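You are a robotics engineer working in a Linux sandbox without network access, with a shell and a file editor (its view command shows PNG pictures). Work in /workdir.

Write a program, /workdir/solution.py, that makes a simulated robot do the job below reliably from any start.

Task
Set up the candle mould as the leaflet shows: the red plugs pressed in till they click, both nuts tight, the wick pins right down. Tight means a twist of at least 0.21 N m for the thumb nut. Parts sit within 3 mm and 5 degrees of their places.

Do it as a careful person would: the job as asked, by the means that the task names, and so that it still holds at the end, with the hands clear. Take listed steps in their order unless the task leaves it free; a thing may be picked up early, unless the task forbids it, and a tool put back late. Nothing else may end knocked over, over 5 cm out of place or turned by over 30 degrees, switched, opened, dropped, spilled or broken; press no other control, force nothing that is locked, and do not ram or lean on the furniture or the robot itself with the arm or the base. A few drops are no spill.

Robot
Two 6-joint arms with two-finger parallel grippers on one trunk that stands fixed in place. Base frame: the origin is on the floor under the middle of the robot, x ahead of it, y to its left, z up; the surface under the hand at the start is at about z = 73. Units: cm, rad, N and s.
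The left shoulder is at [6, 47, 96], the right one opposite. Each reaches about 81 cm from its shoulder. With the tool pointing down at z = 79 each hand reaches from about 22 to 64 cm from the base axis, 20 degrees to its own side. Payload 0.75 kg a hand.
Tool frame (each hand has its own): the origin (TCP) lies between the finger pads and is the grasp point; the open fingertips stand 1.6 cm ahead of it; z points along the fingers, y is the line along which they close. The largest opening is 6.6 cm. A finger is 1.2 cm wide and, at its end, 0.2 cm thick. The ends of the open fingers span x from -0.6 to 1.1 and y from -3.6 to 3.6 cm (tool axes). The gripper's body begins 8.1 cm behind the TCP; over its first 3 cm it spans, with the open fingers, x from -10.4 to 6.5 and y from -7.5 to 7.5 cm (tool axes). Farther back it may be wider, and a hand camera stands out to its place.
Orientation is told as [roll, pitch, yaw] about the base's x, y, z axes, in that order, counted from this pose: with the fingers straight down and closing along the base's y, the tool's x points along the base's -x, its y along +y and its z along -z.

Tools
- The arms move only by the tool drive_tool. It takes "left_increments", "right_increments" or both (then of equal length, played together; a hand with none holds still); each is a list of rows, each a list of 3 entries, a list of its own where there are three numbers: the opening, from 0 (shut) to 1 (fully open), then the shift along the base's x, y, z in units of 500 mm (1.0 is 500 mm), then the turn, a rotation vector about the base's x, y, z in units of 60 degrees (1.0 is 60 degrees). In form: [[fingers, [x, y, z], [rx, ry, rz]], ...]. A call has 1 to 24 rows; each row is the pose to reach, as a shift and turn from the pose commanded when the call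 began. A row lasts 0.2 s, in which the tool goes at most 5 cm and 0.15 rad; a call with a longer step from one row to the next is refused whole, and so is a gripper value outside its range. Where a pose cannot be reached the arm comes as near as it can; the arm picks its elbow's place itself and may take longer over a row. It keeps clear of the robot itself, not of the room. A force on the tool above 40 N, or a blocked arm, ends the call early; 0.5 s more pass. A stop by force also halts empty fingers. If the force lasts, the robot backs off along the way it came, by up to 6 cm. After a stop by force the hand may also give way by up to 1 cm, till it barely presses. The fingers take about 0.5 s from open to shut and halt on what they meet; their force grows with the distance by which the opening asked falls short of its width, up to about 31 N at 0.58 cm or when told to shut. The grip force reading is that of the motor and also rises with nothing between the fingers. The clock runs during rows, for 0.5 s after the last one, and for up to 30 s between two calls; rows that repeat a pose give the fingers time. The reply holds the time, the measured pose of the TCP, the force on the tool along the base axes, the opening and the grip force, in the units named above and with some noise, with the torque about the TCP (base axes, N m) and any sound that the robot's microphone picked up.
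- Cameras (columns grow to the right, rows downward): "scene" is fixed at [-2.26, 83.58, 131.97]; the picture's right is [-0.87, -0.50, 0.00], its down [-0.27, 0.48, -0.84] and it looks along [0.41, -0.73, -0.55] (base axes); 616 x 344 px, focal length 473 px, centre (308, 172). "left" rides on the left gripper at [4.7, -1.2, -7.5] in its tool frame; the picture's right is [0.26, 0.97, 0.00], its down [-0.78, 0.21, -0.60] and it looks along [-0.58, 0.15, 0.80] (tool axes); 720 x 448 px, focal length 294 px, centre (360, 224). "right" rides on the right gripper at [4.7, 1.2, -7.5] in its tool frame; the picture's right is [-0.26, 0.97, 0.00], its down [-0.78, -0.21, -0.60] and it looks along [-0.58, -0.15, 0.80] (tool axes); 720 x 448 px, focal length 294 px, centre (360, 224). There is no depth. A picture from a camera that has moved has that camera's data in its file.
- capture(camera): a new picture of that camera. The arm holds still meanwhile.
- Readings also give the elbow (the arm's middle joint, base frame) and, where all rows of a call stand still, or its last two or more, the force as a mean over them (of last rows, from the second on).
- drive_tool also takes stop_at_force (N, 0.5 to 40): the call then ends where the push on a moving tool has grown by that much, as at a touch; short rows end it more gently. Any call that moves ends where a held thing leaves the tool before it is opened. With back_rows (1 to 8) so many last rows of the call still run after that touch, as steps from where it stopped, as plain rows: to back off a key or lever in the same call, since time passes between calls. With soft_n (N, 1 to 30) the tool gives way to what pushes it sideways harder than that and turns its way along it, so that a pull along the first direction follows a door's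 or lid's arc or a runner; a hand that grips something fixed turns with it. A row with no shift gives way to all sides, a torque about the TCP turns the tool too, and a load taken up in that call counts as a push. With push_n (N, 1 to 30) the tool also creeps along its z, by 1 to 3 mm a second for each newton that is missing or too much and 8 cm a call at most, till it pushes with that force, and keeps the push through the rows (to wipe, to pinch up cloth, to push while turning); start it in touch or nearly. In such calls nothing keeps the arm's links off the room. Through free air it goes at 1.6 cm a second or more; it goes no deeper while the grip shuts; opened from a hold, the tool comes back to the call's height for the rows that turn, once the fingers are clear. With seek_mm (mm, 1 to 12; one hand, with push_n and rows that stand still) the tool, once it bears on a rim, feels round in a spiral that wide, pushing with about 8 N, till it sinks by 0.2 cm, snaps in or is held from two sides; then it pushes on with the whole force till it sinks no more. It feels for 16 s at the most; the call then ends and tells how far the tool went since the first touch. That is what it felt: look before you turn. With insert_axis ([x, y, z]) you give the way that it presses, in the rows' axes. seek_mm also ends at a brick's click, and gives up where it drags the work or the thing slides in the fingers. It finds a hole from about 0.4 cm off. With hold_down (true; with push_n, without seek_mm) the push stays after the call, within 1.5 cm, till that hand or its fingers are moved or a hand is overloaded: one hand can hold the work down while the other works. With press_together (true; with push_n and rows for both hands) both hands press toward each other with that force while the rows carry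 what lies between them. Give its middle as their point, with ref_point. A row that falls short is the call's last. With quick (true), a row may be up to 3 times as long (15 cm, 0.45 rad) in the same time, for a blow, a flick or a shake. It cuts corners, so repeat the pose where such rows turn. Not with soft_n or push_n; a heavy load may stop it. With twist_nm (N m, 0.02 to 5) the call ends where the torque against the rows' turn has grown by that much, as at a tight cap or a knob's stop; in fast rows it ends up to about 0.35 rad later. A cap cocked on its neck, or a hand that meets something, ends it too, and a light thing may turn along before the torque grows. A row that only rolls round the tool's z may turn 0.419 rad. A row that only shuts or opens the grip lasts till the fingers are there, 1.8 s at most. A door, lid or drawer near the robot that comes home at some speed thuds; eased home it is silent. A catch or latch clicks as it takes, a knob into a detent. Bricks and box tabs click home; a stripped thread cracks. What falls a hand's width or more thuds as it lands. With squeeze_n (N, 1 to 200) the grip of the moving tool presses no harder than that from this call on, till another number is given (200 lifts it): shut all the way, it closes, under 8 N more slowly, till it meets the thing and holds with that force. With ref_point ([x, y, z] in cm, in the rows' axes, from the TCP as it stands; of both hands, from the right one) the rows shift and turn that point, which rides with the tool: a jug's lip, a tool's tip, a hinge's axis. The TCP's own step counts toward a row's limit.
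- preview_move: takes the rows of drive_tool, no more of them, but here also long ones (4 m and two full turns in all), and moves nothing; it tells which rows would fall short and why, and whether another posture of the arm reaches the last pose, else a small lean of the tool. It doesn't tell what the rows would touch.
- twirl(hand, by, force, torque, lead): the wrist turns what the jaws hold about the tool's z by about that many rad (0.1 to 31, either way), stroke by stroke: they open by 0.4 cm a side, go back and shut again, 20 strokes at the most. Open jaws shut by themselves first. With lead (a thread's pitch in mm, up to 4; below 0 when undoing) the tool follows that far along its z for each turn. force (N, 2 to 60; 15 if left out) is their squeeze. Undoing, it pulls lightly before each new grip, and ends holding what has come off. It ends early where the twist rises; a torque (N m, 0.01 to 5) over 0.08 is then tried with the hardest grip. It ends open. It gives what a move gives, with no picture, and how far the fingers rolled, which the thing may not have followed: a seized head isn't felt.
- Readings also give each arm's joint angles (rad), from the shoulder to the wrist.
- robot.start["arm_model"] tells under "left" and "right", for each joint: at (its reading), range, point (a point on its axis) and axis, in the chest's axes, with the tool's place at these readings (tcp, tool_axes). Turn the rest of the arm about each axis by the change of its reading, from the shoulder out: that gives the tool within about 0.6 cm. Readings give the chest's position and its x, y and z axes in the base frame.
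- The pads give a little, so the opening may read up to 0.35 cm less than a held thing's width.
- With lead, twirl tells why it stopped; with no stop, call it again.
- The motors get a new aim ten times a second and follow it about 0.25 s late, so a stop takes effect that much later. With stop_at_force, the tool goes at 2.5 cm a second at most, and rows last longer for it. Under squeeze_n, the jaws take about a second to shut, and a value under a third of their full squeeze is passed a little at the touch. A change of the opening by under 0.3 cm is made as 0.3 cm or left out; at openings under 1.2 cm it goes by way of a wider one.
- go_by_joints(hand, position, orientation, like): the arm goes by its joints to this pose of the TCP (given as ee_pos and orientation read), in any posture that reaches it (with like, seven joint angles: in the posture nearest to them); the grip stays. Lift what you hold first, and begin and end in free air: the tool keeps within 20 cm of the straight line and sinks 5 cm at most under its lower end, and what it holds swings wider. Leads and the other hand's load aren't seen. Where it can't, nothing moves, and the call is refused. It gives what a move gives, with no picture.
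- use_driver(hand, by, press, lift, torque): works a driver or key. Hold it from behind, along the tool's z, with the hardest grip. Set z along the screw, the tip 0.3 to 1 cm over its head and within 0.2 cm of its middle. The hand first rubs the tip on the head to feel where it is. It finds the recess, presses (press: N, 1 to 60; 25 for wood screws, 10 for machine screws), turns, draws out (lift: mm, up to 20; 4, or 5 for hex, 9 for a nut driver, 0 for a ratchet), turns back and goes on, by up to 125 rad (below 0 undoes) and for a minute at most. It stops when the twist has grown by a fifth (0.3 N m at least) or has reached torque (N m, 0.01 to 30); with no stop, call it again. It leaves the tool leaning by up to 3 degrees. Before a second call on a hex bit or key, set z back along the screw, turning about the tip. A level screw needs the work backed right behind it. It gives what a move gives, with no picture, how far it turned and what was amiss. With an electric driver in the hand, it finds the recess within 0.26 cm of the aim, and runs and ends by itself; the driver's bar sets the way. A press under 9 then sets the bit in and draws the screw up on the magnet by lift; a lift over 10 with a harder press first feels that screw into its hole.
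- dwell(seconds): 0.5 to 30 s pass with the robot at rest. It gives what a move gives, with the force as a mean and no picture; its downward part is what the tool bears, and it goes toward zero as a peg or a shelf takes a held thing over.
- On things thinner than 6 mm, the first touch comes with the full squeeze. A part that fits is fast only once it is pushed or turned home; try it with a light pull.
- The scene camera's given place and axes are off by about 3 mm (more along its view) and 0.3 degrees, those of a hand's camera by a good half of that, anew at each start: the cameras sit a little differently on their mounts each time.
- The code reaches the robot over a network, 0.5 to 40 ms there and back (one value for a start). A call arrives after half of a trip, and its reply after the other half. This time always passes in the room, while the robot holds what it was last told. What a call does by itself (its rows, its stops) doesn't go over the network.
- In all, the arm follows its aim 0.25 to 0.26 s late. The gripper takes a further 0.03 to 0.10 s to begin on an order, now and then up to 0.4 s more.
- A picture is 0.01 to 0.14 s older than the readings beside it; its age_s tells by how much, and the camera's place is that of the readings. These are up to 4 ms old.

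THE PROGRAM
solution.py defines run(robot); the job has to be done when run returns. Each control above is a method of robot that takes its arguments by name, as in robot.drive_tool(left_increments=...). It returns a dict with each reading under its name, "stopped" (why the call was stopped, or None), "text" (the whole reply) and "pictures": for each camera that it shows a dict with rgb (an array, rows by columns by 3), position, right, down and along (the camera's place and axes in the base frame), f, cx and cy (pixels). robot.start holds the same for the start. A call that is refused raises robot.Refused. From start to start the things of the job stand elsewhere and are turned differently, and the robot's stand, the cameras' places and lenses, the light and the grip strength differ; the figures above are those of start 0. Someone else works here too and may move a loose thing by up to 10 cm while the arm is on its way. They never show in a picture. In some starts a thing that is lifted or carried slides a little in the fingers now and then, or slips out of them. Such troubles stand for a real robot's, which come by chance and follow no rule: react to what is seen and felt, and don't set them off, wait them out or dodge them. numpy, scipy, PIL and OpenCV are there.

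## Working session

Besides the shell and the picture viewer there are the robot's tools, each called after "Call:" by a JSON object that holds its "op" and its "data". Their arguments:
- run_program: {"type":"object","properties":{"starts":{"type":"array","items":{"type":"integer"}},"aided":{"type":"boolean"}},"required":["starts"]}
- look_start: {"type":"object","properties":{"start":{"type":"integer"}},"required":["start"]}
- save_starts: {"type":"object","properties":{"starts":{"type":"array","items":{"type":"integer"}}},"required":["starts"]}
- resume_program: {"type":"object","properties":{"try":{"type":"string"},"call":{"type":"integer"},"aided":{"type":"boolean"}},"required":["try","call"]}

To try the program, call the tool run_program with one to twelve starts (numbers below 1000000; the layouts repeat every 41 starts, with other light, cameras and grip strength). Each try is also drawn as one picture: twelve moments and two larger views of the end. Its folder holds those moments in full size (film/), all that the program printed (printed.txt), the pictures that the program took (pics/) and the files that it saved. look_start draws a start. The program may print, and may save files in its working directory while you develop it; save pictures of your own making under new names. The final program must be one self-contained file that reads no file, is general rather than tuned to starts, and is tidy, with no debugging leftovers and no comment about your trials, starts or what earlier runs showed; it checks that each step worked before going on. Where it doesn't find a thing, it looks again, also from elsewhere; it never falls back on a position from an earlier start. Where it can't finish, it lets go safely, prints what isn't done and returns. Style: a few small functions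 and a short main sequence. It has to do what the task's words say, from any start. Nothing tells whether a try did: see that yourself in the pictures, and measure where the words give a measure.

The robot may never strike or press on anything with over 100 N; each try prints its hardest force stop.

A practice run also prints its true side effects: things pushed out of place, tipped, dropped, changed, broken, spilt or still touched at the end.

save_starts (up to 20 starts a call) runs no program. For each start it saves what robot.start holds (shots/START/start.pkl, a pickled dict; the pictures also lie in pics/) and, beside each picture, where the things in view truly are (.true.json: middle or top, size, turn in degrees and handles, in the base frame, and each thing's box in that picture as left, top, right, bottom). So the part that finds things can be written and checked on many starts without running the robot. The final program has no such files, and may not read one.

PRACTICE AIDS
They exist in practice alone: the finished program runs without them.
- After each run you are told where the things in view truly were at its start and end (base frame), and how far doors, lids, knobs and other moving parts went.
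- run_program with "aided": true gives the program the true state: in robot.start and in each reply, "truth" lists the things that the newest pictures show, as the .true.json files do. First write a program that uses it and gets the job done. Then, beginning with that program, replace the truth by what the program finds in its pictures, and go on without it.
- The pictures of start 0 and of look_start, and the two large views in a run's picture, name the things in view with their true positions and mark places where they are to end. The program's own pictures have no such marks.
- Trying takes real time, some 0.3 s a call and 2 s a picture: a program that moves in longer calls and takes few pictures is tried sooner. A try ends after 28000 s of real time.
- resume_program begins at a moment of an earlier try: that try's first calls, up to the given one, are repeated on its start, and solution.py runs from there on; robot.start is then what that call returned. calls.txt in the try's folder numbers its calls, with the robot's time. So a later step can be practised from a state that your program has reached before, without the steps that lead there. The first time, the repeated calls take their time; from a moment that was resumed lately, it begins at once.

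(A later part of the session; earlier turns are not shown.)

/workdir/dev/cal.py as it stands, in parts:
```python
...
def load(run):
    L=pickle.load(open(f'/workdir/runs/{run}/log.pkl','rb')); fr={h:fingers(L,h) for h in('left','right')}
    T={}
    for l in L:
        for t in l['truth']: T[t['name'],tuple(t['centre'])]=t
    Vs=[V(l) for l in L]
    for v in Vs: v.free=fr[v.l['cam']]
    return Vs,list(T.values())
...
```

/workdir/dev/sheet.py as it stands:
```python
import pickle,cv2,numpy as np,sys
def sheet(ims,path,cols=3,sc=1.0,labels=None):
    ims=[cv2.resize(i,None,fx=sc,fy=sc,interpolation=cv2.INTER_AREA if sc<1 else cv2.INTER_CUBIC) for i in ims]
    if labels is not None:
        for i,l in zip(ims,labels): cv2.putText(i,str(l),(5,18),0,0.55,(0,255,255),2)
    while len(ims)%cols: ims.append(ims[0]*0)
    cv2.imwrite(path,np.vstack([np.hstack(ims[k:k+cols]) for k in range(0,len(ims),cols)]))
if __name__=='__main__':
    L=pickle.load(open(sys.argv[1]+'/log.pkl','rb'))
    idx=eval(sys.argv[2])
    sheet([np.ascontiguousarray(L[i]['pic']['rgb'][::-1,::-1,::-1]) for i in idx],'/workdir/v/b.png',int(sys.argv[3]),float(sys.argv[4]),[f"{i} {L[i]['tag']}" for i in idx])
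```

View /workdir/v/b.png

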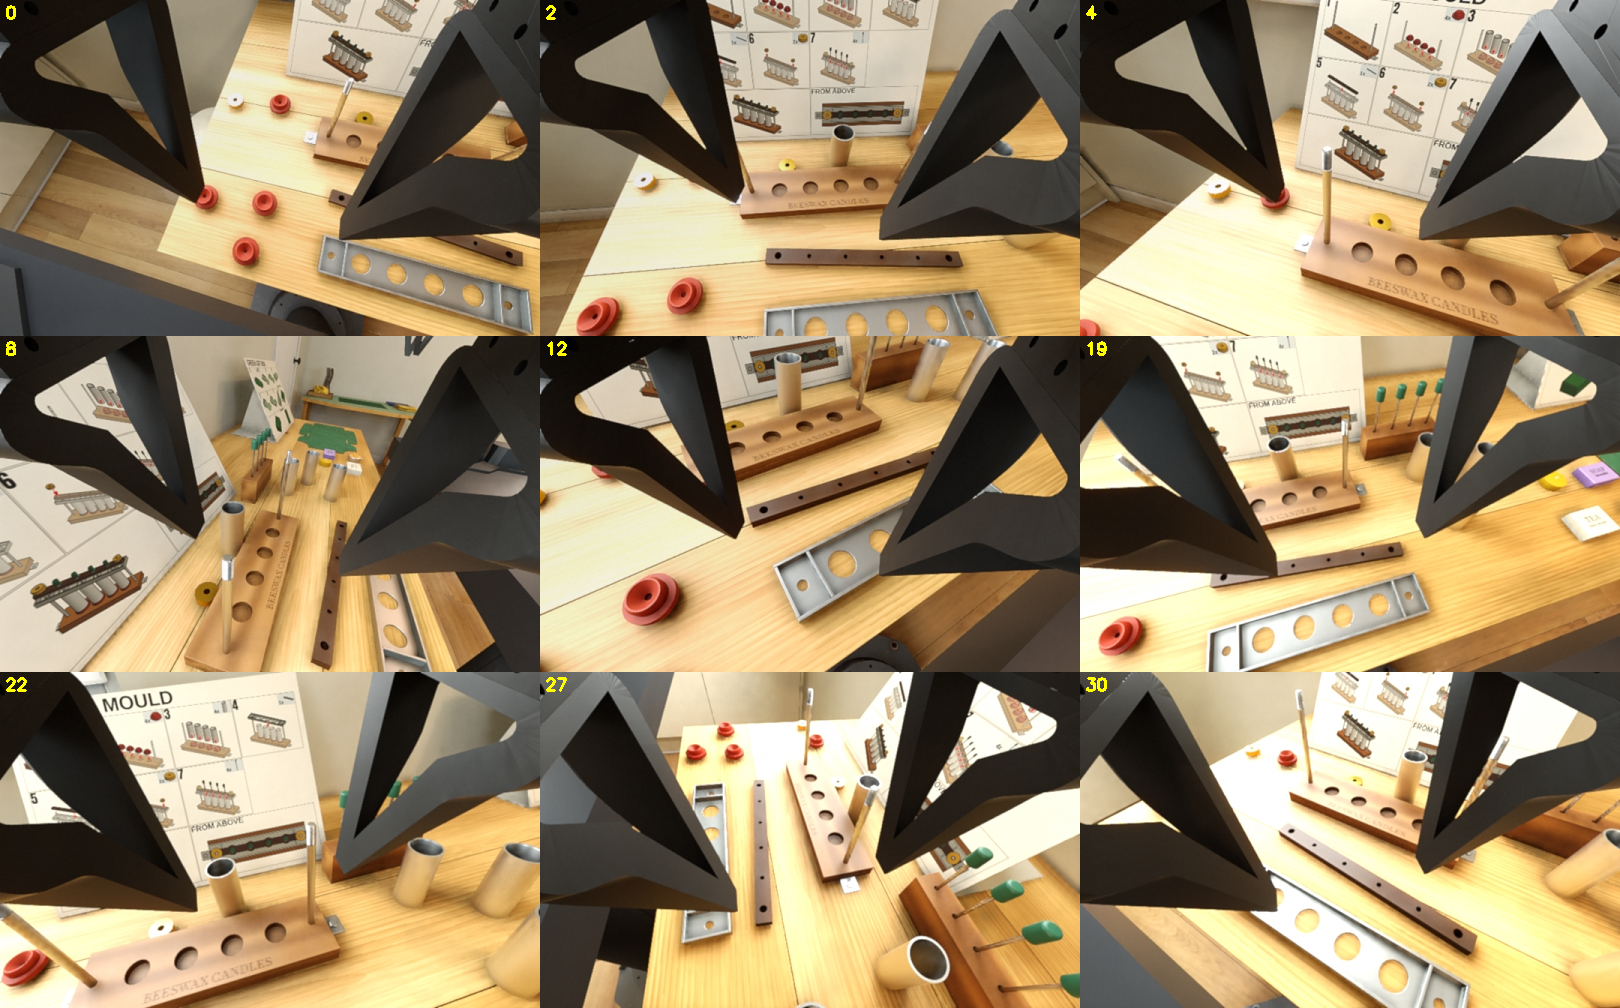

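```bash
cd /workdir/dev; python3 sheet.py ../runs/008_start5 "[0,2,3,4,5,8]" 3 0.7; cd ..; python3 - <<'E'
import json,glob,numpy as np
for i in range(41):
    T={}
    for f in glob.glob(f'shots/{i}/pics/*.true.json'):
        for t in json.load(open(f))['things']: T[t['name'],tuple(t['centre'])]=t
    pins=sorted([t['centre'] for t in T.values() if t['name']=='wick pin'],key=lambda c:-c[1])
    b=np.array([pins[0][0]-8,pins[0][1]+19.5])
    L=[t for t in T.values() if t.get('size',[0])[0]>35 or 'leaflet' in t['name']]
    print(i,np.round(b,1),[(t['name'],np.round(np.array(t['centre'][:2])-b,1).tolist(),t.get('yaw'),t.get('size'),t.get('tilt')) for t in L][:2] if i<2 else [(np.round(np.array(t['centre'][:2])-b,1).tolist(),t.get('yaw')) for t in L])
E
```

```text
0 [50.2 10. ] []
1 [ 50.2 -10. ] []
2 [45.2 -5. ] []
3 [40.2 -5. ] [([21.8, 8.0], -89.0)]
4 [50.2  5. ] []
5 [50.2  0. ] []
6 [ 45.2 -10. ] []
7 [50.2  5. ] []
8 [45.2  0. ] []
9 [45.2 10. ] []
10 [40.2 -5. ] []
11 [45.2  0. ] []
12 [55.2 -5. ] []
13 [45.2  0. ] []
14 [50.2 -5. ] []
15 [40.2  0. ] [([22.1, -0.4], -92.0)]
16 [ 50.2 -15. ] []
17 [50.2 -5. ] []
18 [55.2  0. ] []
19 [45.2 10. ] []
20 [40.2  5. ] [([21.7, -3.5], -90.0)]
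21 [45.2  0. ] []
22 [ 45.2 -10. ] []
23 [45.2  0. ] []
24 [50.2  5. ] []
25 [45.2  0. ] []
26 [40.2  5. ] []
27 [45.2  0. ] []
28 [50.2  0. ] []
29 [40.2  5. ] []
30 [50.2  5. ] []
31 [ 55.2 -10. ] []
32 [45.2  0. ] []
33 [50.2 -5. ] []
34 [40.2  5. ] []
35 [45.2  5. ] []
36 [50.2  5. ] []
37 [50.2  5. ] []
38 [50.2  5. ] []
39 [45.2 -5. ] []
40 [50.2  0. ] []
```

View /workdir/v/b.png

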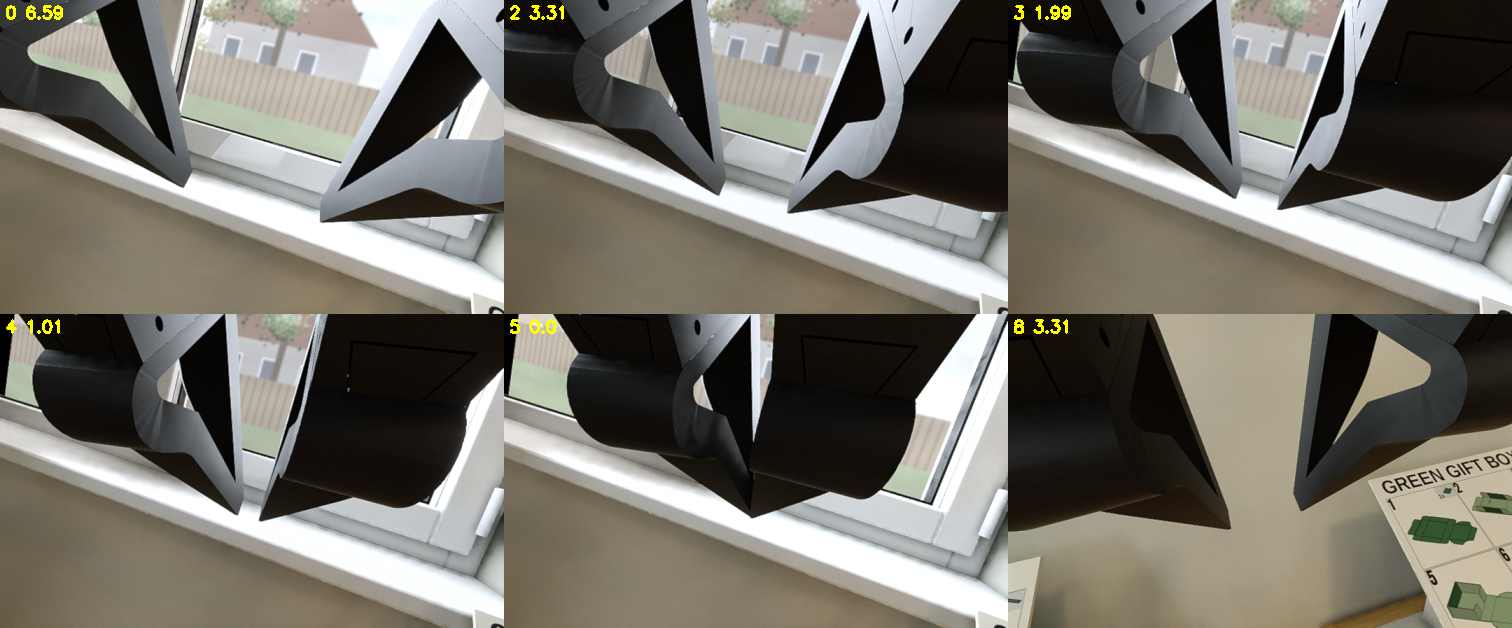

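```bash
cd /workdir; python3 - <<'E'
import sys; sys.path.insert(0,'dev')
from sheet import sheet
import cv2
S=[30,12,37,25,18,26,38,31,36]
sheet([cv2.imread(f'shots/{i}/pics/000_scene.png') for i in S],'v/b.png',3,0.85,S)
E
```

```text
(no output)
```

View /workdir/v/b.png

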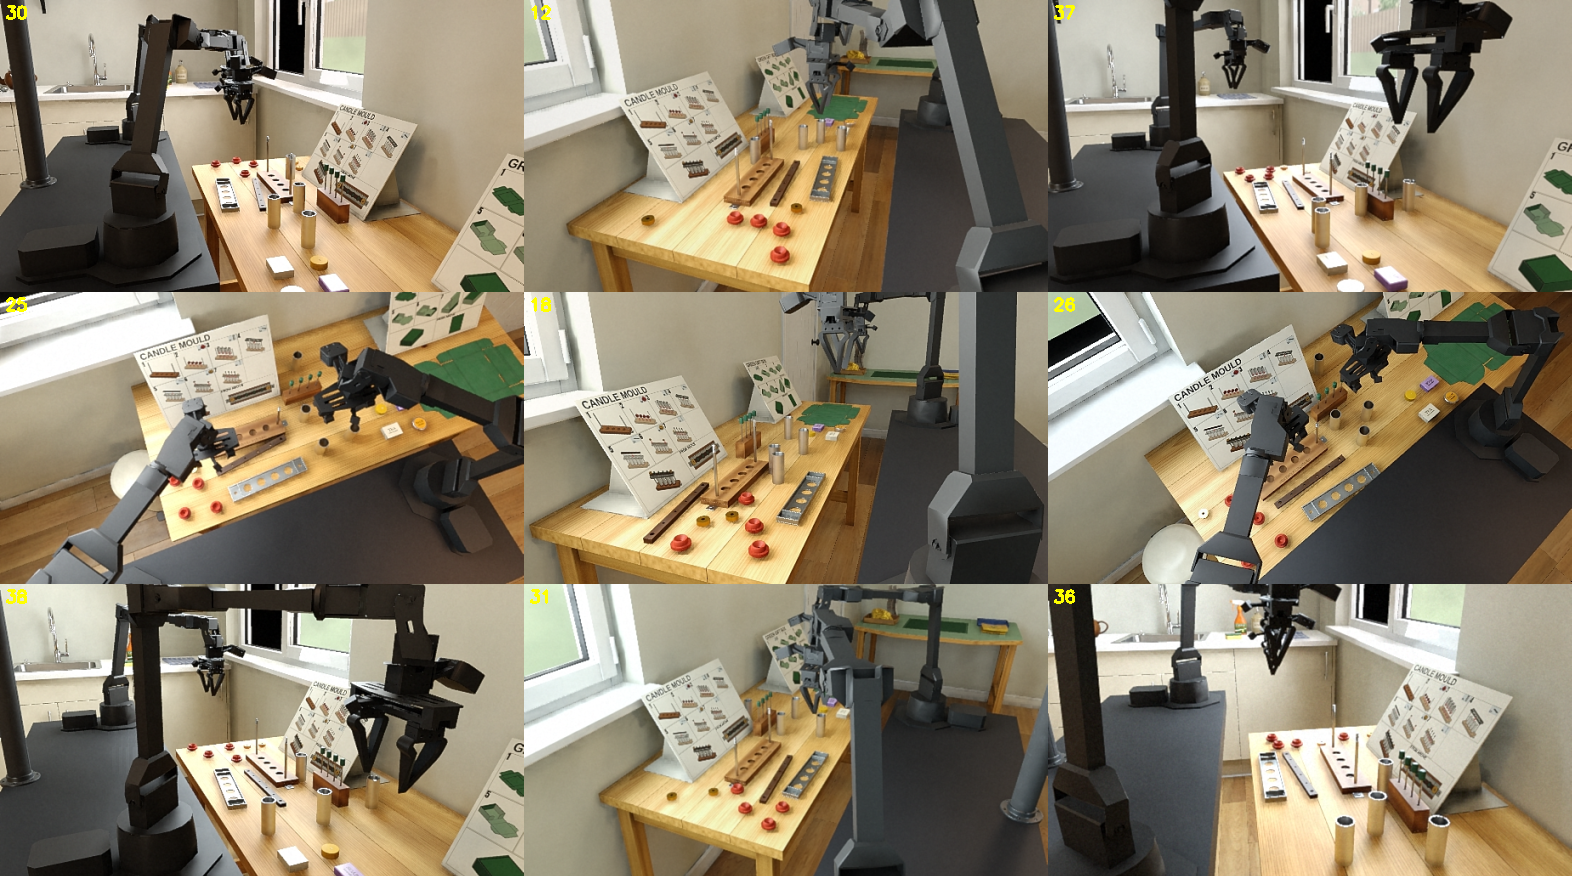

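```bash
mkdir -p /workdir/src && cd /workdir/src && cat > a_geo.py <<'E'
"""Sets up the candle mould: plugs, tubes, pan, bar, nuts and pins, in the leaflet's order.

Lengths are in cm, angles in rad, and poses are 4 x 4 matrices. The work frame has its origin
on the table under the middle of the mould's base, y along the base and z up. Each arm
calibrates itself from what its camera sees of the base, and all parts are found and measured
by fitting their outlines to the pictures.
"""
from dataclasses import dataclass, field

import cv2
import numpy as np
from numpy.linalg import inv, norm
from scipy.ndimage import gaussian_filter1d, maximum_filter
from scipy.spatial import ConvexHull

DEG = np.pi / 180
UP = np.array([0.0, 0.0, 1.0])
RANDOM = np.random.default_rng(0)


class Trouble(Exception):
    """A step could not be done."""


# ---------------------------------------------------------------- poses

def pose(shift=(0, 0, 0), turn=(0, 0, 0)):
    T = np.eye(4)
    T[:3, :3] = cv2.Rodrigues(np.array(turn, float))[0]
    T[:3, 3] = shift
    return T


def about(axis, angle):
    return pose(turn=np.eye(3)[axis] * angle)


def nudge(x):
    return pose(x[:3], x[3:])


def offset(T):
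    """The shift and the rotation vector of a pose: the inverse of nudge."""
    return np.r_[T[:3, 3], cv2.Rodrigues(T[:3, :3])[0].ravel()]


def apply(T, points):
    return np.asarray(points) @ T[:3, :3].T + T[:3, 3]


def heading(T):
    return np.arctan2(T[1, 0], T[0, 0])


def flat(x, y, z=0.0, yaw=0.0):
    return pose((x, y, z), UP * yaw)


def spread(*sigmas):
    return np.diag(np.square(np.concatenate([np.ravel(s) for s in sigmas])))


DOWN = np.diag([-1.0, 1.0, -1.0, 1.0])


def pointing(yaw, tilt):
    """The tool's attitude with the fingers leaning from straight down toward the heading yaw."""
    return about(2, yaw) @ about(1, -tilt) @ DOWN


# ---------------------------------------------------------------- shapes

ANY, DARK, BRIGHT = (0, 0, 0), (0.6, 0.6, 0.5), (-0.6, -0.6, -0.5)
RED, GREEN = (-0.4, 0.9, 0.3), (0.9, 0.1, 0.3)


def box(x, y, z):
    return np.array([(a, b, c) for a in x for b in y for c in z], float)


def drum(radius, z, y=0.0):
    a = np.arange(10) * np.pi / 5
    return np.array([(radius * np.cos(t), y + radius * np.sin(t), h) for t in a for h in z])


def faces(corners):
    """The planes that bound a convex solid, repeated to a fixed number."""
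    planes = ConvexHull(corners).equations
    _, first = np.unique(planes.round(4), axis=0, return_index=True)
    return np.resize(planes[first], (16, 4))


def edge(points, along, outward, tone):
    """Rows of an outline: a point, its tangent, its outward direction and the tone inside."""
    return np.hstack(np.broadcast_arrays(points, along, outward, np.array(tone, float)))


def ring(radius, z, count, tone=ANY, y=0.0):
    a = (np.arange(count) + 0.5) * 2 * np.pi / count
    out = np.stack([np.cos(a), np.sin(a), 0 * a], 1)
    return edge(out * radius + (0, y, z), np.cross(UP, out), out, tone)


def line(a, b, count, outward, tone=ANY):
    a, b = np.array(a, float), np.array(b, float)
    steps = (np.arange(count)[:, None] + 0.5) / count
    return edge(a + steps * (b - a), (b - a) / norm(b - a), outward, tone)


def oblong(x, y, z, count, tone=ANY):
    sides = [line((s * x, -y, z), (s * x, y, z), count, (s, 0, 0), tone) for s in (-1, 1)]
    ends = [line((-x, s * y, z), (x, s * y, z), 6, (0, s, 0), tone) for s in (-1, 1)]
    return np.vstack(sides + ends)


class Shape:
    """Convex solids, the sharp edges on them, and upright rods (y, radius, foot, top, tone)."""

    def __init__(self, solids, edges, rods=()):
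        self.corners = np.vstack(solids)
        self.faces = np.array([faces(s) for s in solids])
        self.edges = np.vstack(edges)
        self.rods = rods

    def outline(self, eye):
        rows = [self.edges]
        for y, radius, foot, top, tone in self.rods:
            toward = np.arctan2(eye[1] - y, eye[0])
            half = np.arccos(min(1.0, radius / np.hypot(eye[0], eye[1] - y)))
            for a in (toward - half, toward + half):
                out = np.array([np.cos(a), np.sin(a), 0])
                at = out * radius + (0, y, 0)
                rows.append(line(at + UP * foot, at + UP * top, 3 + int(top - foot), out, tone))
        return np.vstack(rows)

    def placed(self, T):
        return self.faces @ inv(T)


HOLES = (-7.5, -2.5, 2.5, 7.5)
POSTS = (-11.8, 11.8)
POST_TOP = 15.2

BASE = Shape(
    [box((-3.75, 3.75), (-13.5, 13.5), (0, 2))] + [drum(0.4, (2, POST_TOP), y) for y in POSTS],
    [oblong(3.75, 13.5, 2, 24)] + [ring(1.25, 2, 14, DARK, y) for y in HOLES],
    [(y, 0.4, 2.3, POST_TOP - 0.2, ANY) for y in POSTS])
PLUG = Shape(
    [drum(1.2, (0, 0.8)), drum(2, (0.8, 1.43)), drum(1.45, (1.43, 2.35))],
    [ring(2, 1.43, 32), ring(2, 0.8, 32), ring(1.27, 2.35, 20)])
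TUBE = Shape([drum(1.75, (0, 8.5))], [ring(1.53, 8.5, 32, DARK), ring(1.75, 8.5, 32), ring(1.75, 0, 24)],
             [(0, 1.75, 0.3, 8.2, ANY)])
PAN = Shape(
    [box((-2.6, 2.6), (-13.5, 13.5), (0, 0.33))]
    + [box((s * 2.45, s * 2.6), (-13.5, 13.5), (0, 1.4)) for s in (-1, 1)]
    + [box((-2.6, 2.6), (y - 0.08, y + 0.08), (0, 1.4)) for y in (-13.42, -10.4, 10.4, 13.42)],
    [oblong(2.6, 13.5, 1.4, 24)] + [ring(1.35, 0.33, 14, ANY, y) for y in HOLES]
    + [ring(0.5, 0.33, 10, ANY, y) for y in POSTS])
BAR = Shape(
    [box((-1, 1), (-13.5, 13.5), (0, 1.2))],
    [oblong(1, 13.5, 1.2, 24, DARK), oblong(1, 13.5, 0, 24, DARK)] + [ring(0.27, 1.2, 6, ANY, y) for y in HOLES]
    + [ring(0.48, 1.2, 10, ANY, y) for y in POSTS])
NUT = Shape([drum(1.5, (0, 1.5))], [ring(1.5, 1.5, 32), ring(1.5, 0, 24), ring(0.38, 1.5, 12, DARK)],
            [(0, 1.5, 0.2, 1.3, ANY)])
PIN = Shape([drum(0.2, (0, 11.13)), drum(0.7, (11.13, 13))], [ring(0.6, 12.9, 12, GREEN), ring(0.7, 11.13, 12, GREEN)],
            [(0, 0.7, 11.3, 12.7, GREEN), (0, 0.2, 0.2, 10.9, ANY)])

TIP = np.array([0.5, 0.0, 1.52])
FINGER = [np.vstack([box((-0.03, 1.02), (-0.06, 0.3), (1.52,)), box((-2.3, 1.8), (0.4, 2.4), (-4.5,))]),
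          np.vstack([box((-2.3, 3.2), (0.4, 3.9), (-4.6, -6)), box((-2.7, 2.7), (0.4, 3.9), (-8.1,))])]
BODY = [box((-2.7, 3.0), (-7.5, 7.5), (-8.1, -11.5)), box((-3.5, 3.5), (-3.5, 3.5), (-11, -22)),
        box((-10.4, 0), (-2.3, 2.3), (-9.5, -14.5))]


def gripper(width):
    """The fingers at this opening, with the edges of their tips, and the hand behind them."""
    solids, edges = list(BODY), []
    for s in (-1, 1):
        def at(x, y, z):
            return x, s * (width / 2 + y), z
        solids += [np.transpose(at(*corners.T)) for corners in FINGER]
        edges += [line(at(-0.02, -0.06, 1.51), at(1.0, -0.06, 1.5), 10, (0, -s, 1), DARK),
                  line(at(-0.02, -0.06, 1.51), at(-0.73, 0.13, -0.5), 10, (-1, -s, 0), DARK),
                  line(at(0.91, 0.31, 1.5), at(1.3, 1.05, -0.35), 10, (1, s, 1), DARK)]
    return Shape(solids, edges)


def hidden(points, eye, solids, margin):
    """Which points lie behind or within one of the solids, grown by the margin."""
    at = solids[..., :3] @ points.T + solids[..., 3:] - margin
    rate = solids[..., :3] @ (eye - points).T
    with np.errstate(divide="ignore", invalid="ignore"):
        crossing = -at / rate
    enter = np.where(rate < 0, crossing, 0).max(1)
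    leave = np.where(rate >= 0, crossing, 1).min(1)
    return (np.maximum(enter, 0) < np.minimum(leave, 1)).any(0)
E
cat > b_see.py <<'E'


# ---------------------------------------------------------------- seeing

class View:
    """A picture, the pose of its camera, and the solids of the robot that stand in its way."""

    def __init__(self, picture, camera, screens):
        self.rgb = picture["rgb"]
        self.image = cv2.GaussianBlur(self.rgb.astype(np.float32) / 255, (0, 0), 0.7)
        self.focal = picture["f"]
        self.centre = np.array([picture["cx"], picture["cy"]]) - 0.5
        self.camera = camera
        self.screens = screens

    def project(self, points):
        local = apply(inv(self.camera), points)
        return local[..., :2] / np.maximum(local[..., 2:], 1e-3) * self.focal + self.centre

    def sample(self, pixels):
        return cv2.remap(self.image, pixels.astype(np.float32), None, cv2.INTER_LINEAR,
                         borderMode=cv2.BORDER_REPLICATE)

    def shows(self, points, solids=()):
        """Which points are within the picture and clear of the robot and of these solids."""
        pixels = self.project(points)
        seen = ((pixels > 4) & (pixels < np.array(self.rgb.shape[1::-1]) - 5)).all(1)
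        screens = np.vstack([self.screens @ inv(self.camera), *solids])
        seen[seen] = ~hidden(points[seen], self.camera[:3, 3], screens, 0.1)
        return seen


def probe(view, shape, T, solids, reach):
    """For each visible point of an outline: how its image moves across the edge with the pose,
    and how strong an edge the picture has at each half pixel within reach of it."""
    eye = apply(inv(T), view.camera[:3, 3])
    rows = shape.outline(eye)
    rows = rows[~hidden(rows[:, :3], eye, shape.faces, -0.03)]
    rows = rows[view.shows(apply(T, rows[:, :3]), solids)]
    steps = np.arange(-2 * reach - 1, 2 * reach + 2) / 2
    if not len(rows):
        return np.zeros((0, 6)), np.zeros((0, len(steps) - 2))
    points, along, outward, tone = np.split(rows, 4, axis=1)
    pixels = view.project(apply(T, points))
    moves = np.stack([view.project(apply(T, points + 1e-4 * e)) - pixels for e in np.eye(3)], 2) / 1e-4
    tangent = np.einsum("nij,nj->ni", moves, along)
    tangent /= norm(tangent, axis=1, keepdims=True) + 1e-9
    normal = tangent[:, ::-1] * (1, -1)
    slope = np.einsum("ni,nij->nj", normal, moves)
    sign = np.sign((slope * outward).sum(1, keepdims=True))
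    normal, slope = normal * sign, slope * sign
    across = pixels[:, None] + normal[:, None] * steps[:, None]
    colours = sum(view.sample(across + s * tangent[:, None]) for s in (-1, 0, 1)) / 3
    change = colours[:, 2:] - colours[:, :-2]
    strength = np.where(tone.any(1, keepdims=True), np.einsum("nkc,nc->nk", change, tone), norm(change, axis=2))
    return np.hstack([slope, np.cross(points, slope)]), np.maximum(strength, 0)


def probe_all(views, *rest):
    return [np.vstack(block) for block in zip(*(probe(view, *rest) for view in views))]


def nearest_edges(strength, reach):
    """The distance in pixels to the likeliest edge of each profile, and how far to trust it."""
    left, mid, right = strength[:, :-2], strength[:, 1:-1], strength[:, 2:]
    steps = (np.arange(mid.shape[1]) - mid.shape[1] // 2) / 2
    peaks = mid * ((mid >= right) & (mid > left))
    best = np.argmax(np.sqrt(peaks) * np.exp(-0.7 * (steps / reach) ** 2), 1)
    a, b, c, peak = (v[np.arange(len(best)), best] for v in (left, mid, right, peaks))
    return steps[best] + 0.25 * np.clip((a - c) / (a - 2 * b + c - 1e-9), -2, 2), np.minimum(peak / 0.035, 1) ** 2


def search(views, shape, T, doubt, solids):
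    """Narrows a wide doubt about a pose by trying random poses against the pictures' edges."""
    x, scatter = np.zeros(6), doubt
    for _ in range(6):
        slopes, _ = probe_all(views, shape, T @ nudge(x), solids, 1)
        width = np.sqrt(((slopes @ scatter) * slopes).sum(1).mean()) if len(slopes) else 0
        if width < 1.2:
            break
        reach = int(min(3 * width + 2, 60))
        slopes, strength = probe_all(views, shape, T @ nudge(x), solids, reach)
        strength = gaussian_filter1d(strength / (strength + 0.04), width / 3, axis=1)
        tries = RANDOM.multivariate_normal(np.zeros(6), scatter, 2500, check_valid="ignore")
        tries[0] = 0
        cells = np.clip(np.rint(2 * (tries @ slopes.T + reach)), 0, 4 * reach).astype(int)
        score = strength[np.arange(len(slopes)), cells].mean(1)
        score -= 0.002 * (((x + tries) @ inv(doubt)) * (x + tries)).sum(1)
        elite = tries[np.argsort(-score)[:40]]
        x = x + elite[0]
        scatter = 0.7 * (elite - elite[0]).T @ (elite - elite[0]) / len(elite)
    return x


@dataclass
class Fit:
    pose: np.ndarray
    match: float            # the share of the visible outline that lies on edges of the pictures
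    count: int              # how many points of the outline are visible
    weight: np.ndarray      # what the pictures alone tell about the pose: normal matrix ...
    pull: np.ndarray        # ... and right-hand side


def fit(views, shape, T, doubt, solids=()):
    """The pose near T (doubt: its covariance, in its own axes) at which the outline fits the views."""
    x = search(views, shape, T, doubt, solids)
    for reach in (4, 3, 2, 2):
        slopes, strength = probe_all(views, shape, T @ nudge(x), solids, reach)
        gaps, trust = nearest_edges(strength, reach)
        step = np.zeros(6)
        for _ in range(4):
            weights = trust / (1 + ((gaps - slopes @ step) / (0.3 * reach)) ** 2)
            weight, pull = slopes.T @ (slopes * weights[:, None]), slopes.T @ (weights * gaps)
            step = np.linalg.solve(weight + inv(doubt), pull - inv(doubt) @ x)
        x = x + step
    match = (np.sqrt(trust) * (abs(gaps - slopes @ step) < 1)).sum() / max(len(gaps), 1)
    return Fit(T @ nudge(x), match, len(gaps), weight, pull - weight @ step)


CELL = 0.15


def edge_map(views, corner, size, z):
    """The edges of the views laid onto the plane at height z, as doubled directions, and averaged."""
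    x, y = np.meshgrid(*(corner[k] + CELL * np.arange(int(size[k] / CELL)) for k in (0, 1)), indexing="ij")
    points = np.stack([x, y, np.full_like(x, z)], -1)
    total, cover = np.zeros(x.shape + (2,), np.float32), np.full(x.shape, 0.5, np.float32)
    for view in views:
        rough = points[::6, ::6]
        seen = view.shows(rough.reshape(-1, 3)).reshape(rough.shape[:2]).astype(np.uint8)
        if not seen.any():
            continue
        seen = cv2.resize(cv2.erode(seen, None), None, fx=6, fy=6, interpolation=cv2.INTER_NEAREST)
        seen = seen[:len(x), :x.shape[1]]
        image = view.sample(view.project(points))
        gx, gy = cv2.Sobel(image, -1, 0, 1), cv2.Sobel(image, -1, 1, 0)
        doubled = np.dstack([(gx * gx - gy * gy).sum(2), 2 * (gx * gy).sum(2)])
        total += doubled * (seen / (np.hypot(*doubled.transpose(2, 0, 1)) + 0.15))[..., None]
        cover += seen
    return total / cover[..., None]


def candidates(views, shape, z, corner, size, yaws, count, blur=1.0):
    """Scores and poses at which the shape's edges near height z best match the views, best first."""
    edges = cv2.GaussianBlur(edge_map(views, corner, size, z), (0, 0), blur)
    rows = shape.edges[abs(shape.edges[:, 2] - z) < 1.15]
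    half = int(norm(rows[:, :2], axis=1).max() / CELL) + 2
    scores = []
    for yaw in yaws:
        cells = np.rint(apply(about(2, yaw), rows[:, :3])[:, :2] / CELL).astype(int) + half
        angle = 2 * (np.arctan2(rows[:, 7], rows[:, 6]) + yaw)
        stencil = np.zeros((2, 2 * half + 1, 2 * half + 1), np.float32)
        np.add.at(stencil, (slice(None), *cells.T), [np.cos(angle), np.sin(angle)])
        scores.append(sum(cv2.filter2D(edges[..., k], -1, stencil[k], borderType=cv2.BORDER_CONSTANT) for k in (0, 1)))
    best, turn = np.max(scores, 0) / len(rows), np.argmax(scores, 0)
    peaks = sorted(zip(*np.nonzero((best == maximum_filter(best, 15)) & (best > 0.02))), key=lambda p: -best[p])
    return [(best[p], flat(*(corner + CELL * np.array(p)), 0, yaws[turn[p]])) for p in peaks[:count]]
E
cat > c_arm.py <<'E'


# ---------------------------------------------------------------- arms

UPPER_ARM = np.array([5.955, 0.0, 30.0])
FOREARM, HAND = 30.0, 19.98
LIMITS = np.array([(-2.9, 2.9), (-1.7, 1.15), (0.55, 2.9), (-2.9, 2.9), (0.25, 2.1), (-2.9, 2.9)])


def links(q):
    """The poses of the elbow, the wrist and the tool, from the shoulder."""
    elbow = about(2, q[0]) @ about(1, q[1]) @ pose(UPPER_ARM, (0, q[2], 0))
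    wrist = elbow @ pose(UP * FOREARM, UP * q[3]) @ about(1, q[4])
    return elbow, wrist, wrist @ pose(UP * HAND, UP * q[5])


def joints_for(tool):
    """The joint angles for a tool pose given from the shoulder; the elbow straightens if it is too far."""
    wrist = tool[:3, 3] - HAND * tool[:3, 2]
    upper, kink = norm(UPPER_ARM), np.arctan2(UPPER_ARM[0], UPPER_ARM[2])
    bend = np.arccos(np.clip((wrist @ wrist - upper ** 2 - FOREARM ** 2) / (2 * upper * FOREARM), -1, 1))
    waist = np.arctan2(wrist[1], wrist[0])
    lean = np.arctan2(np.hypot(*wrist[:2]), wrist[2]) - np.arctan2(FOREARM * np.sin(bend), upper + FOREARM * np.cos(bend))
    M = (about(2, waist) @ about(1, lean + bend)).T @ tool
    return np.array([waist, lean - kink, bend + kink, np.arctan2(M[1, 2], M[0, 2]),
                     np.arccos(np.clip(M[2, 2], -1, 1)), np.arctan2(M[2, 1], -M[2, 0])])


def read_pose(reply, side):
    roll, pitch, yaw = reply[side + "_orientation"]
    return pose(reply[side + "_ee_pos"], UP * yaw) @ about(1, pitch) @ about(0, roll) @ DOWN


def camera_pose(picture):
    u, _, vt = np.linalg.svd(np.transpose([picture["right"], picture["down"], picture["along"]]))
    T = pose(picture["position"])
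    T[:3, :3] = u @ vt
    return T


class Geometry:
    """Where an arm's tool truly is, in the work frame, for the joint angles that it reads.

    The unknown errors are the joints' zeros, the pose of the shoulder and that of the tool."""
    PRIOR = spread([2.2 * DEG] * 6, [2, 2, 0.6], [0.3 * DEG, 0.3 * DEG, 5 * DEG], [0.3] * 3, [0.3 * DEG] * 3)
    JITTER = spread([0.03] * 3, [0.07 * DEG] * 3)

    def __init__(self, shoulder):
        self.shoulder = shoulder
        self.errors = np.zeros(18)
        self.doubt = self.PRIOR
        self.sightings = []

    def root(self):
        return self.shoulder @ nudge(self.errors[6:12])

    def tool(self, q, errors=None):
        e = self.errors if errors is None else errors
        return self.shoulder @ nudge(e[6:12]) @ links(q + e[:6])[2] @ nudge(e[12:])

    def joints(self, tool):
        """The readings that put the tool there, or None where the arm doesn't reach."""
        q = joints_for(inv(self.root()) @ tool @ inv(nudge(self.errors[12:]))) - self.errors[:6]
        return q if ((q > LIMITS[:, 0]) & (q < LIMITS[:, 1])).all() else None

    def sensitivity(self, q):
        """How the errors move the tool, as shifts and turns about the work frame's origin."""
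        back = inv(self.tool(q))
        return np.transpose([offset(self.tool(q, self.errors + 1e-3 * e) @ back) / 1e-3 for e in np.eye(18)])

    def sight(self, q, view, lens, solids):
        """Fits the base in a view taken at these angles, learns from it, and corrects the view's camera."""
        slopes = self.sensitivity(q)
        view.camera = self.tool(q) @ lens
        found = fit([view], BASE, np.eye(4), 2 * (slopes @ self.doubt @ slopes.T + self.JITTER), solids)
        if found.match > 0.35 and found.count > 25:
            damp = inv(np.eye(6) + found.weight @ self.JITTER)
            view.camera = inv(found.pose) @ view.camera
            self.sightings.append((q, view.camera @ inv(lens), slopes, damp @ found.weight, damp @ found.pull))
            self.solve()
        return found

    def solve(self):
        for _ in range(3):
            normal, rest = inv(self.PRIOR), -inv(self.PRIOR) @ self.errors
            for q, seen, slopes, weight, pull in self.sightings:
                miss = offset(self.tool(q) @ inv(seen))
                trust = 1 / (1 + miss @ weight @ miss / 40)
                normal = normal + trust * slopes.T @ weight @ slopes
                rest = rest - trust * slopes.T @ (weight @ miss + pull)
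            self.doubt = inv(normal)
            self.errors = self.errors + self.doubt @ rest
E
cat > ../dev/mk.sh <<'E'
#!/bin/bash
cd /workdir/src && cat [a-z]_*.py > ../dev/core.py
E
chmod +x ../dev/mk.sh; ../dev/mk.sh; cd ../dev; cat > t1.py <<'E'
import pickle,sys,time
from core import *
from sheet import sheet
np.set_printoptions(precision=2,suppress=True,linewidth=200)
SH={'left':pose((6,47,96)),'right':pose((6,-47,96))}
def show(v,items,sc=1):
    im=cv2.resize(np.ascontiguousarray(v.rgb[:,:,::-1]),None,fx=sc,fy=sc,interpolation=cv2.INTER_CUBIC)
    for sh,T in items:
        eye=apply(inv(T),v.camera[:3,3]); r=sh.outline(eye); r=r[~hidden(r[:,:3],eye,sh.faces,-.03)]; P=apply(T,r[:,:3]); s=v.shows(P)
        for u,ok in zip(v.project(P),s):
            if abs(u).max()<2000: cv2.circle(im,tuple(int(x) for x in ((u+.5)*sc-.5)*16),int(14*max(1,sc/2)),(0,255,0) if ok else (255,0,255),-1,cv2.LINE_AA,4)
    return im
if __name__=='__main__':
  ims=[]
  for run in (8,21,23,28):
    L=pickle.load(open(f'../runs/007_start{run}/log.pkl','rb'))
    for h in SH:
        l=[x for x in L if x['cam']==h]; lens=inv(read_pose(l[0]['r'],h))@camera_pose(l[0]['pic'])
        G=gripper(6.59); pic=dict(l[0]['pic']); pic['rgb']=np.percentile([x['pic']['rgb'] for x in l[:8]],75,axis=0).astype(np.uint8)
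        v=View(pic,lens,G.placed(pose((0,0,99)))); t=time.time()
        G2=gripper(6.59); G2.faces=G2.placed(pose((0,0,99)))
        f=fit([v],G2,np.eye(4),spread([.2,.2,.25],[.05*DEG]*3)); print(run,h,offset(f.pose),f.match,f.count,time.time()-t,offset(inv(f.pose)@lens)[:3])
        if run in(8,28): ims.append(show(v,[(G2,f.pose)],2)[150:700,300:1140])
  sheet(ims,'../v/b.png',2,1)
E
python3 t1.py
```

```text
8 left [-0.    0.12  0.09 -0.   -0.    0.  ] 1.0 60 0.008636236190795898 [ 4.68 -1.29 -7.56]
8 right [-0.02  0.04 -0.27 -0.    0.    0.  ] 1.0 60 0.008359670639038086 [ 4.62  1.17 -7.32]
21 left [-0.    0.02  0.42  0.   -0.   -0.  ] 1.0 60 0.010792970657348633 [ 4.77 -1.3  -7.82]
21 right [-0.12  0.13 -0.11 -0.   -0.    0.  ] 1.0 60 0.007990360260009766 [ 4.82  1.26 -7.48]
23 left [ 0.08  0.03  0.01  0.    0.   -0.  ] 1.0 60 0.010163068771362305 [ 4.66 -1.27 -7.46]
23 right [ 0.02  0.05  0.01 -0.    0.    0.  ] 1.0 60 0.012650489807128906 [ 4.71  1.34 -7.55]
28 left [-0.16 -0.03  0.05 -0.   -0.    0.  ] 1.0 60 0.008042335510253906 [ 4.77 -1.21 -7.5 ]
28 right [-0.02 -0.12 -0.18  0.    0.   -0.  ] 1.0 60 0.007980108261108398 [ 4.67  1.2  -7.42]
```

View /workdir/v/b.png

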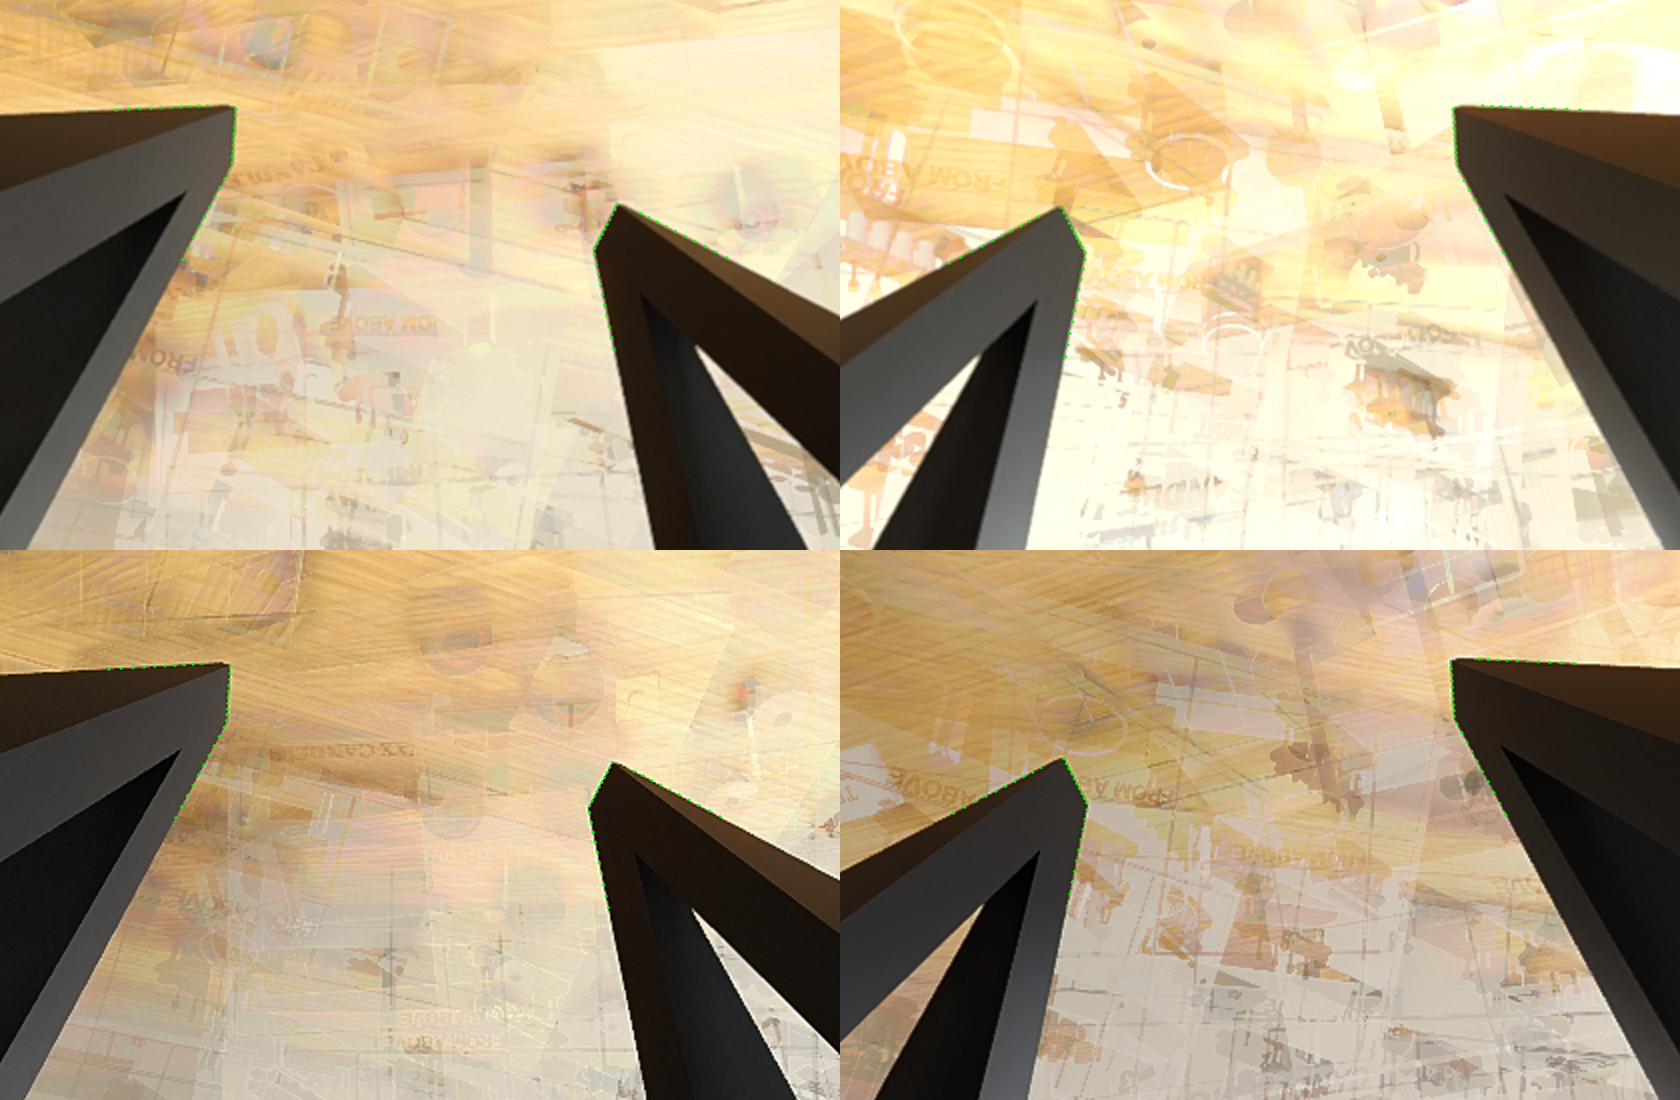

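```bash
cd /workdir/src && python3 - <<'E'
s=open('a_geo.py').read()
a=s.index('def gripper(width):'); b=s.index('def hidden(')
s=s[:a]+'''FINGER_FACES = np.array([faces(corners) for corners in FINGER])
BODY_FACES = np.array([faces(corners) for corners in BODY])


def finger_poses(width):
    return [np.diag([1, s, 1, 1]) @ pose((0, width / 2, 0)) for s in (-1, 1)]


def hand_faces(width):
    return np.vstack([BODY_FACES] + [FINGER_FACES @ inv(T) for T in finger_poses(width)])


def fingertips(width):
    """The outline of the fingertips as the hand's own camera sees it."""
    edges = []
    for s, T in zip((-1, 1), finger_poses(width)):
        far, near, back, outer, heel = apply(T, [(-0.02, -0.06, 1.51), (1, -0.06, 1.5), (-0.73, 0.13, -0.5),
                                                 (0.91, 0.31, 1.5), (1.3, 1.05, -0.35)])
        edges += [line(far, near, 8, (0, -s, 1), DARK), line(far, back, 8, (-1, -s, 0), DARK),
                  line(outer, heel, 8, (1, s, 1), DARK)]
    return Shape(BODY, edges)


'''+s[b:]
s=s.replace("(-9.5, -14.5))]\n\n\nFINGER_FACES","(-9.5, -14.5))]\nFINGER_FACES")
open('a_geo.py','w').write(s)
s=open('c_arm.py').read()
a=s.index('    def sight(self'); b=s.index('    def solve(self')
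s=s[:a]+'''    def learn(self, q, seen, found):
        """Takes in a fit of the base, by which the tool stood at the pose seen for these readings."""
        damp = inv(np.eye(6) + found.weight @ self.JITTER)
        self.sightings.append((q, seen, self.sensitivity(q), damp @ found.weight, damp @ found.pull))
        self.solve()

'''+s[b:]
s=s.replace("[2, 2, 0.6]","[4, 4, 0.6]")
open('c_arm.py','w').write(s)
E
../dev/mk.sh; cd ../dev; cat > t2.py <<'E'
from t1 import *
BASES={8:(45.2,0),21:(45.2,0),23:(45.2,0),28:(50.2,0)}
def first(v):
    best=[]
    for sc,T in candidates([v],BASE,2,np.array([22,-35]),(50,70),np.arange(-12,13,3)*DEG,12,2.5):
        f=fit([v],BASE,T,spread([1.5,1.5,2],[3*DEG]*3)); f=fit([v],BASE,f.pose,spread([.5,.5,1],[2*DEG]*3)); best.append((f.match*f.count/(f.count+30),sc,f))
    return best
ims=[]
for run in (8,21,23,28):
    L=pickle.load(open(f'../runs/007_start{run}/log.pkl','rb'))
    for i in (2,3,4,20,21,22):
        l=L[i]; h=l['cam']; tool=pose((0,0,-73))@read_pose(l['r'],h); cam=pose((0,0,-73))@camera_pose(l['pic']); lens=inv(tool)@cam
        v=View(l['pic'],cam,hand_faces(6.6)@lens); t=time.time(); b=first(v); k=np.argsort([-x[0] for x in b])
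        print(run,i,'%.1fs'%(time.time()-t),' | '.join('%d %.2f %d %s'%(j,b[j][2].match,b[j][2].count,b[j][2].pose[:3,3].round(1)) for j in k[:3]))
        if i in(2,4,21): ims.append(show(v,[(BASE,b[k[0]][2].pose)]))
sheet(ims,'../v/b.png',3,.75)
E
python3 t2.py
```

```text
8 2 0.8s 0 0.96 116 [46.   0.3 -0.1] | 7 0.71 119 [45.9 -4.7 -0.2] | 1 0.69 131 [46.   5.2 -0. ]
8 3 0.7s 11 0.95 106 [45.7  0.1 -0.2] | 0 0.94 106 [45.7  0.1 -0.2] | 5 0.73 104 [45.6 -4.9 -0.2]
8 4 0.7s 5 0.95 152 [45.6 -0.  -0.2] | 6 0.95 152 [45.6 -0.  -0.2] | 0 0.95 152 [45.6 -0.  -0.2]
8 20 0.7s 1 0.98 107 [43.5 -1.1 -0.9] | 8 0.98 107 [43.5 -1.1 -0.9] | 5 0.98 107 [43.5 -1.1 -0.9]
8 21 0.9s 9 0.96 111 [44.2 -1.5 -1. ] | 0 0.96 111 [44.2 -1.5 -1. ] | 6 0.67 108 [44.2  3.3 -1.1]
8 22 1.0s 0 0.95 148 [44.4 -1.7 -0.9] | 2 0.66 146 [44.2 -6.7 -0.7] | 8 0.63 139 [44.5  3.3 -1. ]
21 2 0.8s 10 0.91 115 [43.6 -1.5 -0.8] | 2 0.91 115 [43.6 -1.5 -0.8] | 6 0.70 105 [43.6 -6.4 -0.4]
21 3 0.8s 0 0.97 108 [44.2 -0.9 -0.5] | 8 0.66 149 [44.2  4.  -0.9] | 3 0.65 150 [44.2  4.  -0.9]
21 4 0.9s 4 0.95 150 [44.2 -0.9 -0.5] | 0 0.95 150 [44.2 -0.9 -0.5] | 8 0.94 150 [44.2 -0.9 -0.5]
21 20 1.0s 0 0.94 110 [43.7 -1.  -1.1] | 10 0.94 110 [43.7 -1.  -1.1] | 6 0.75 114 [43.8  3.9 -1.1]
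21 21 1.1s 10 0.97 114 [44.4 -1.2 -1.1] | 0 0.97 114 [44.4 -1.2 -1.1] | 5 0.74 107 [44.6  3.7 -1. ]
21 22 1.1s 0 0.90 152 [44.6 -1.2 -0.9] | 4 0.63 142 [45.   3.9 -0.9] | 1 0.59 151 [44.2 -6.2 -0.8]
23 2 1.3s 0 0.97 114 [43.4 -0.6 -0.8] | 1 0.69 137 [43.8  4.4 -1. ] | 6 0.72 105 [43.  -5.5 -0.7]
23 3 1.2s 1 0.96 104 [43.8  0.1 -0.7] | 9 0.95 104 [43.8  0.1 -0.7] | 0 0.67 151 [44.2  5.1 -0.9]
23 4 1.2s 2 0.96 149 [43.7  0.6 -0.8] | 9 0.96 149 [43.7  0.6 -0.8] | 0 0.96 149 [43.7  0.6 -0.8]
23 20 1.1s 0 0.97 114 [44.9  0.3 -0. ] | 7 0.97 114 [44.9  0.3 -0. ] | 4 0.74 111 [45.1  5.3  0.1]
23 21 1.1s 0 0.98 108 [45.2  0.4  0.1] | 11 0.98 108 [45.2  0.4  0.1] | 6 0.72 101 [45.3  5.3  0.3]
23 22 1.0s 0 0.96 150 [45.2  0.6  0.1] | 1 0.69 140 [44.8 -4.5  0.2] | 4 0.66 131 [45.3  5.5  0.4]
28 2 0.7s 0 0.99 107 [50.5  0.5 -0.2] | 1 0.79 130 [50.6  5.5  0.1] | 2 0.71 116 [50.3 -4.4 -0.2]
28 3 0.9s 0 1.00 104 [50.3  0.4 -0.4] | 7 0.77 106 [50.  -4.6 -0.4] | 1 0.63 150 [50.3  5.5 -0. ]
28 4 0.8s 9 0.97 155 [50.4  0.6 -0.4] | 0 0.97 155 [50.4  0.6 -0.4] | 10 0.97 155 [50.4  0.6 -0.4]
28 20 0.9s 0 0.93 118 [49.1  1.7 -0.2] | 5 0.74 106 [48.9  6.6  0.2] | 1 0.65 135 [49.1 -3.4 -0.1]
28 21 0.8s 0 0.98 110 [49.4  1.   0.1] | 1 0.61 147 [49.4 -4.  -0.1] | 3 0.55 172 [49.5 -9.  -0.1]
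28 22 1.0s 0 0.93 145 [49.2  0.8 -0. ] | 3 0.72 120 [49.1  5.7  0.2] | 1 0.65 141 [49.3 -4.3 -0. ]
```

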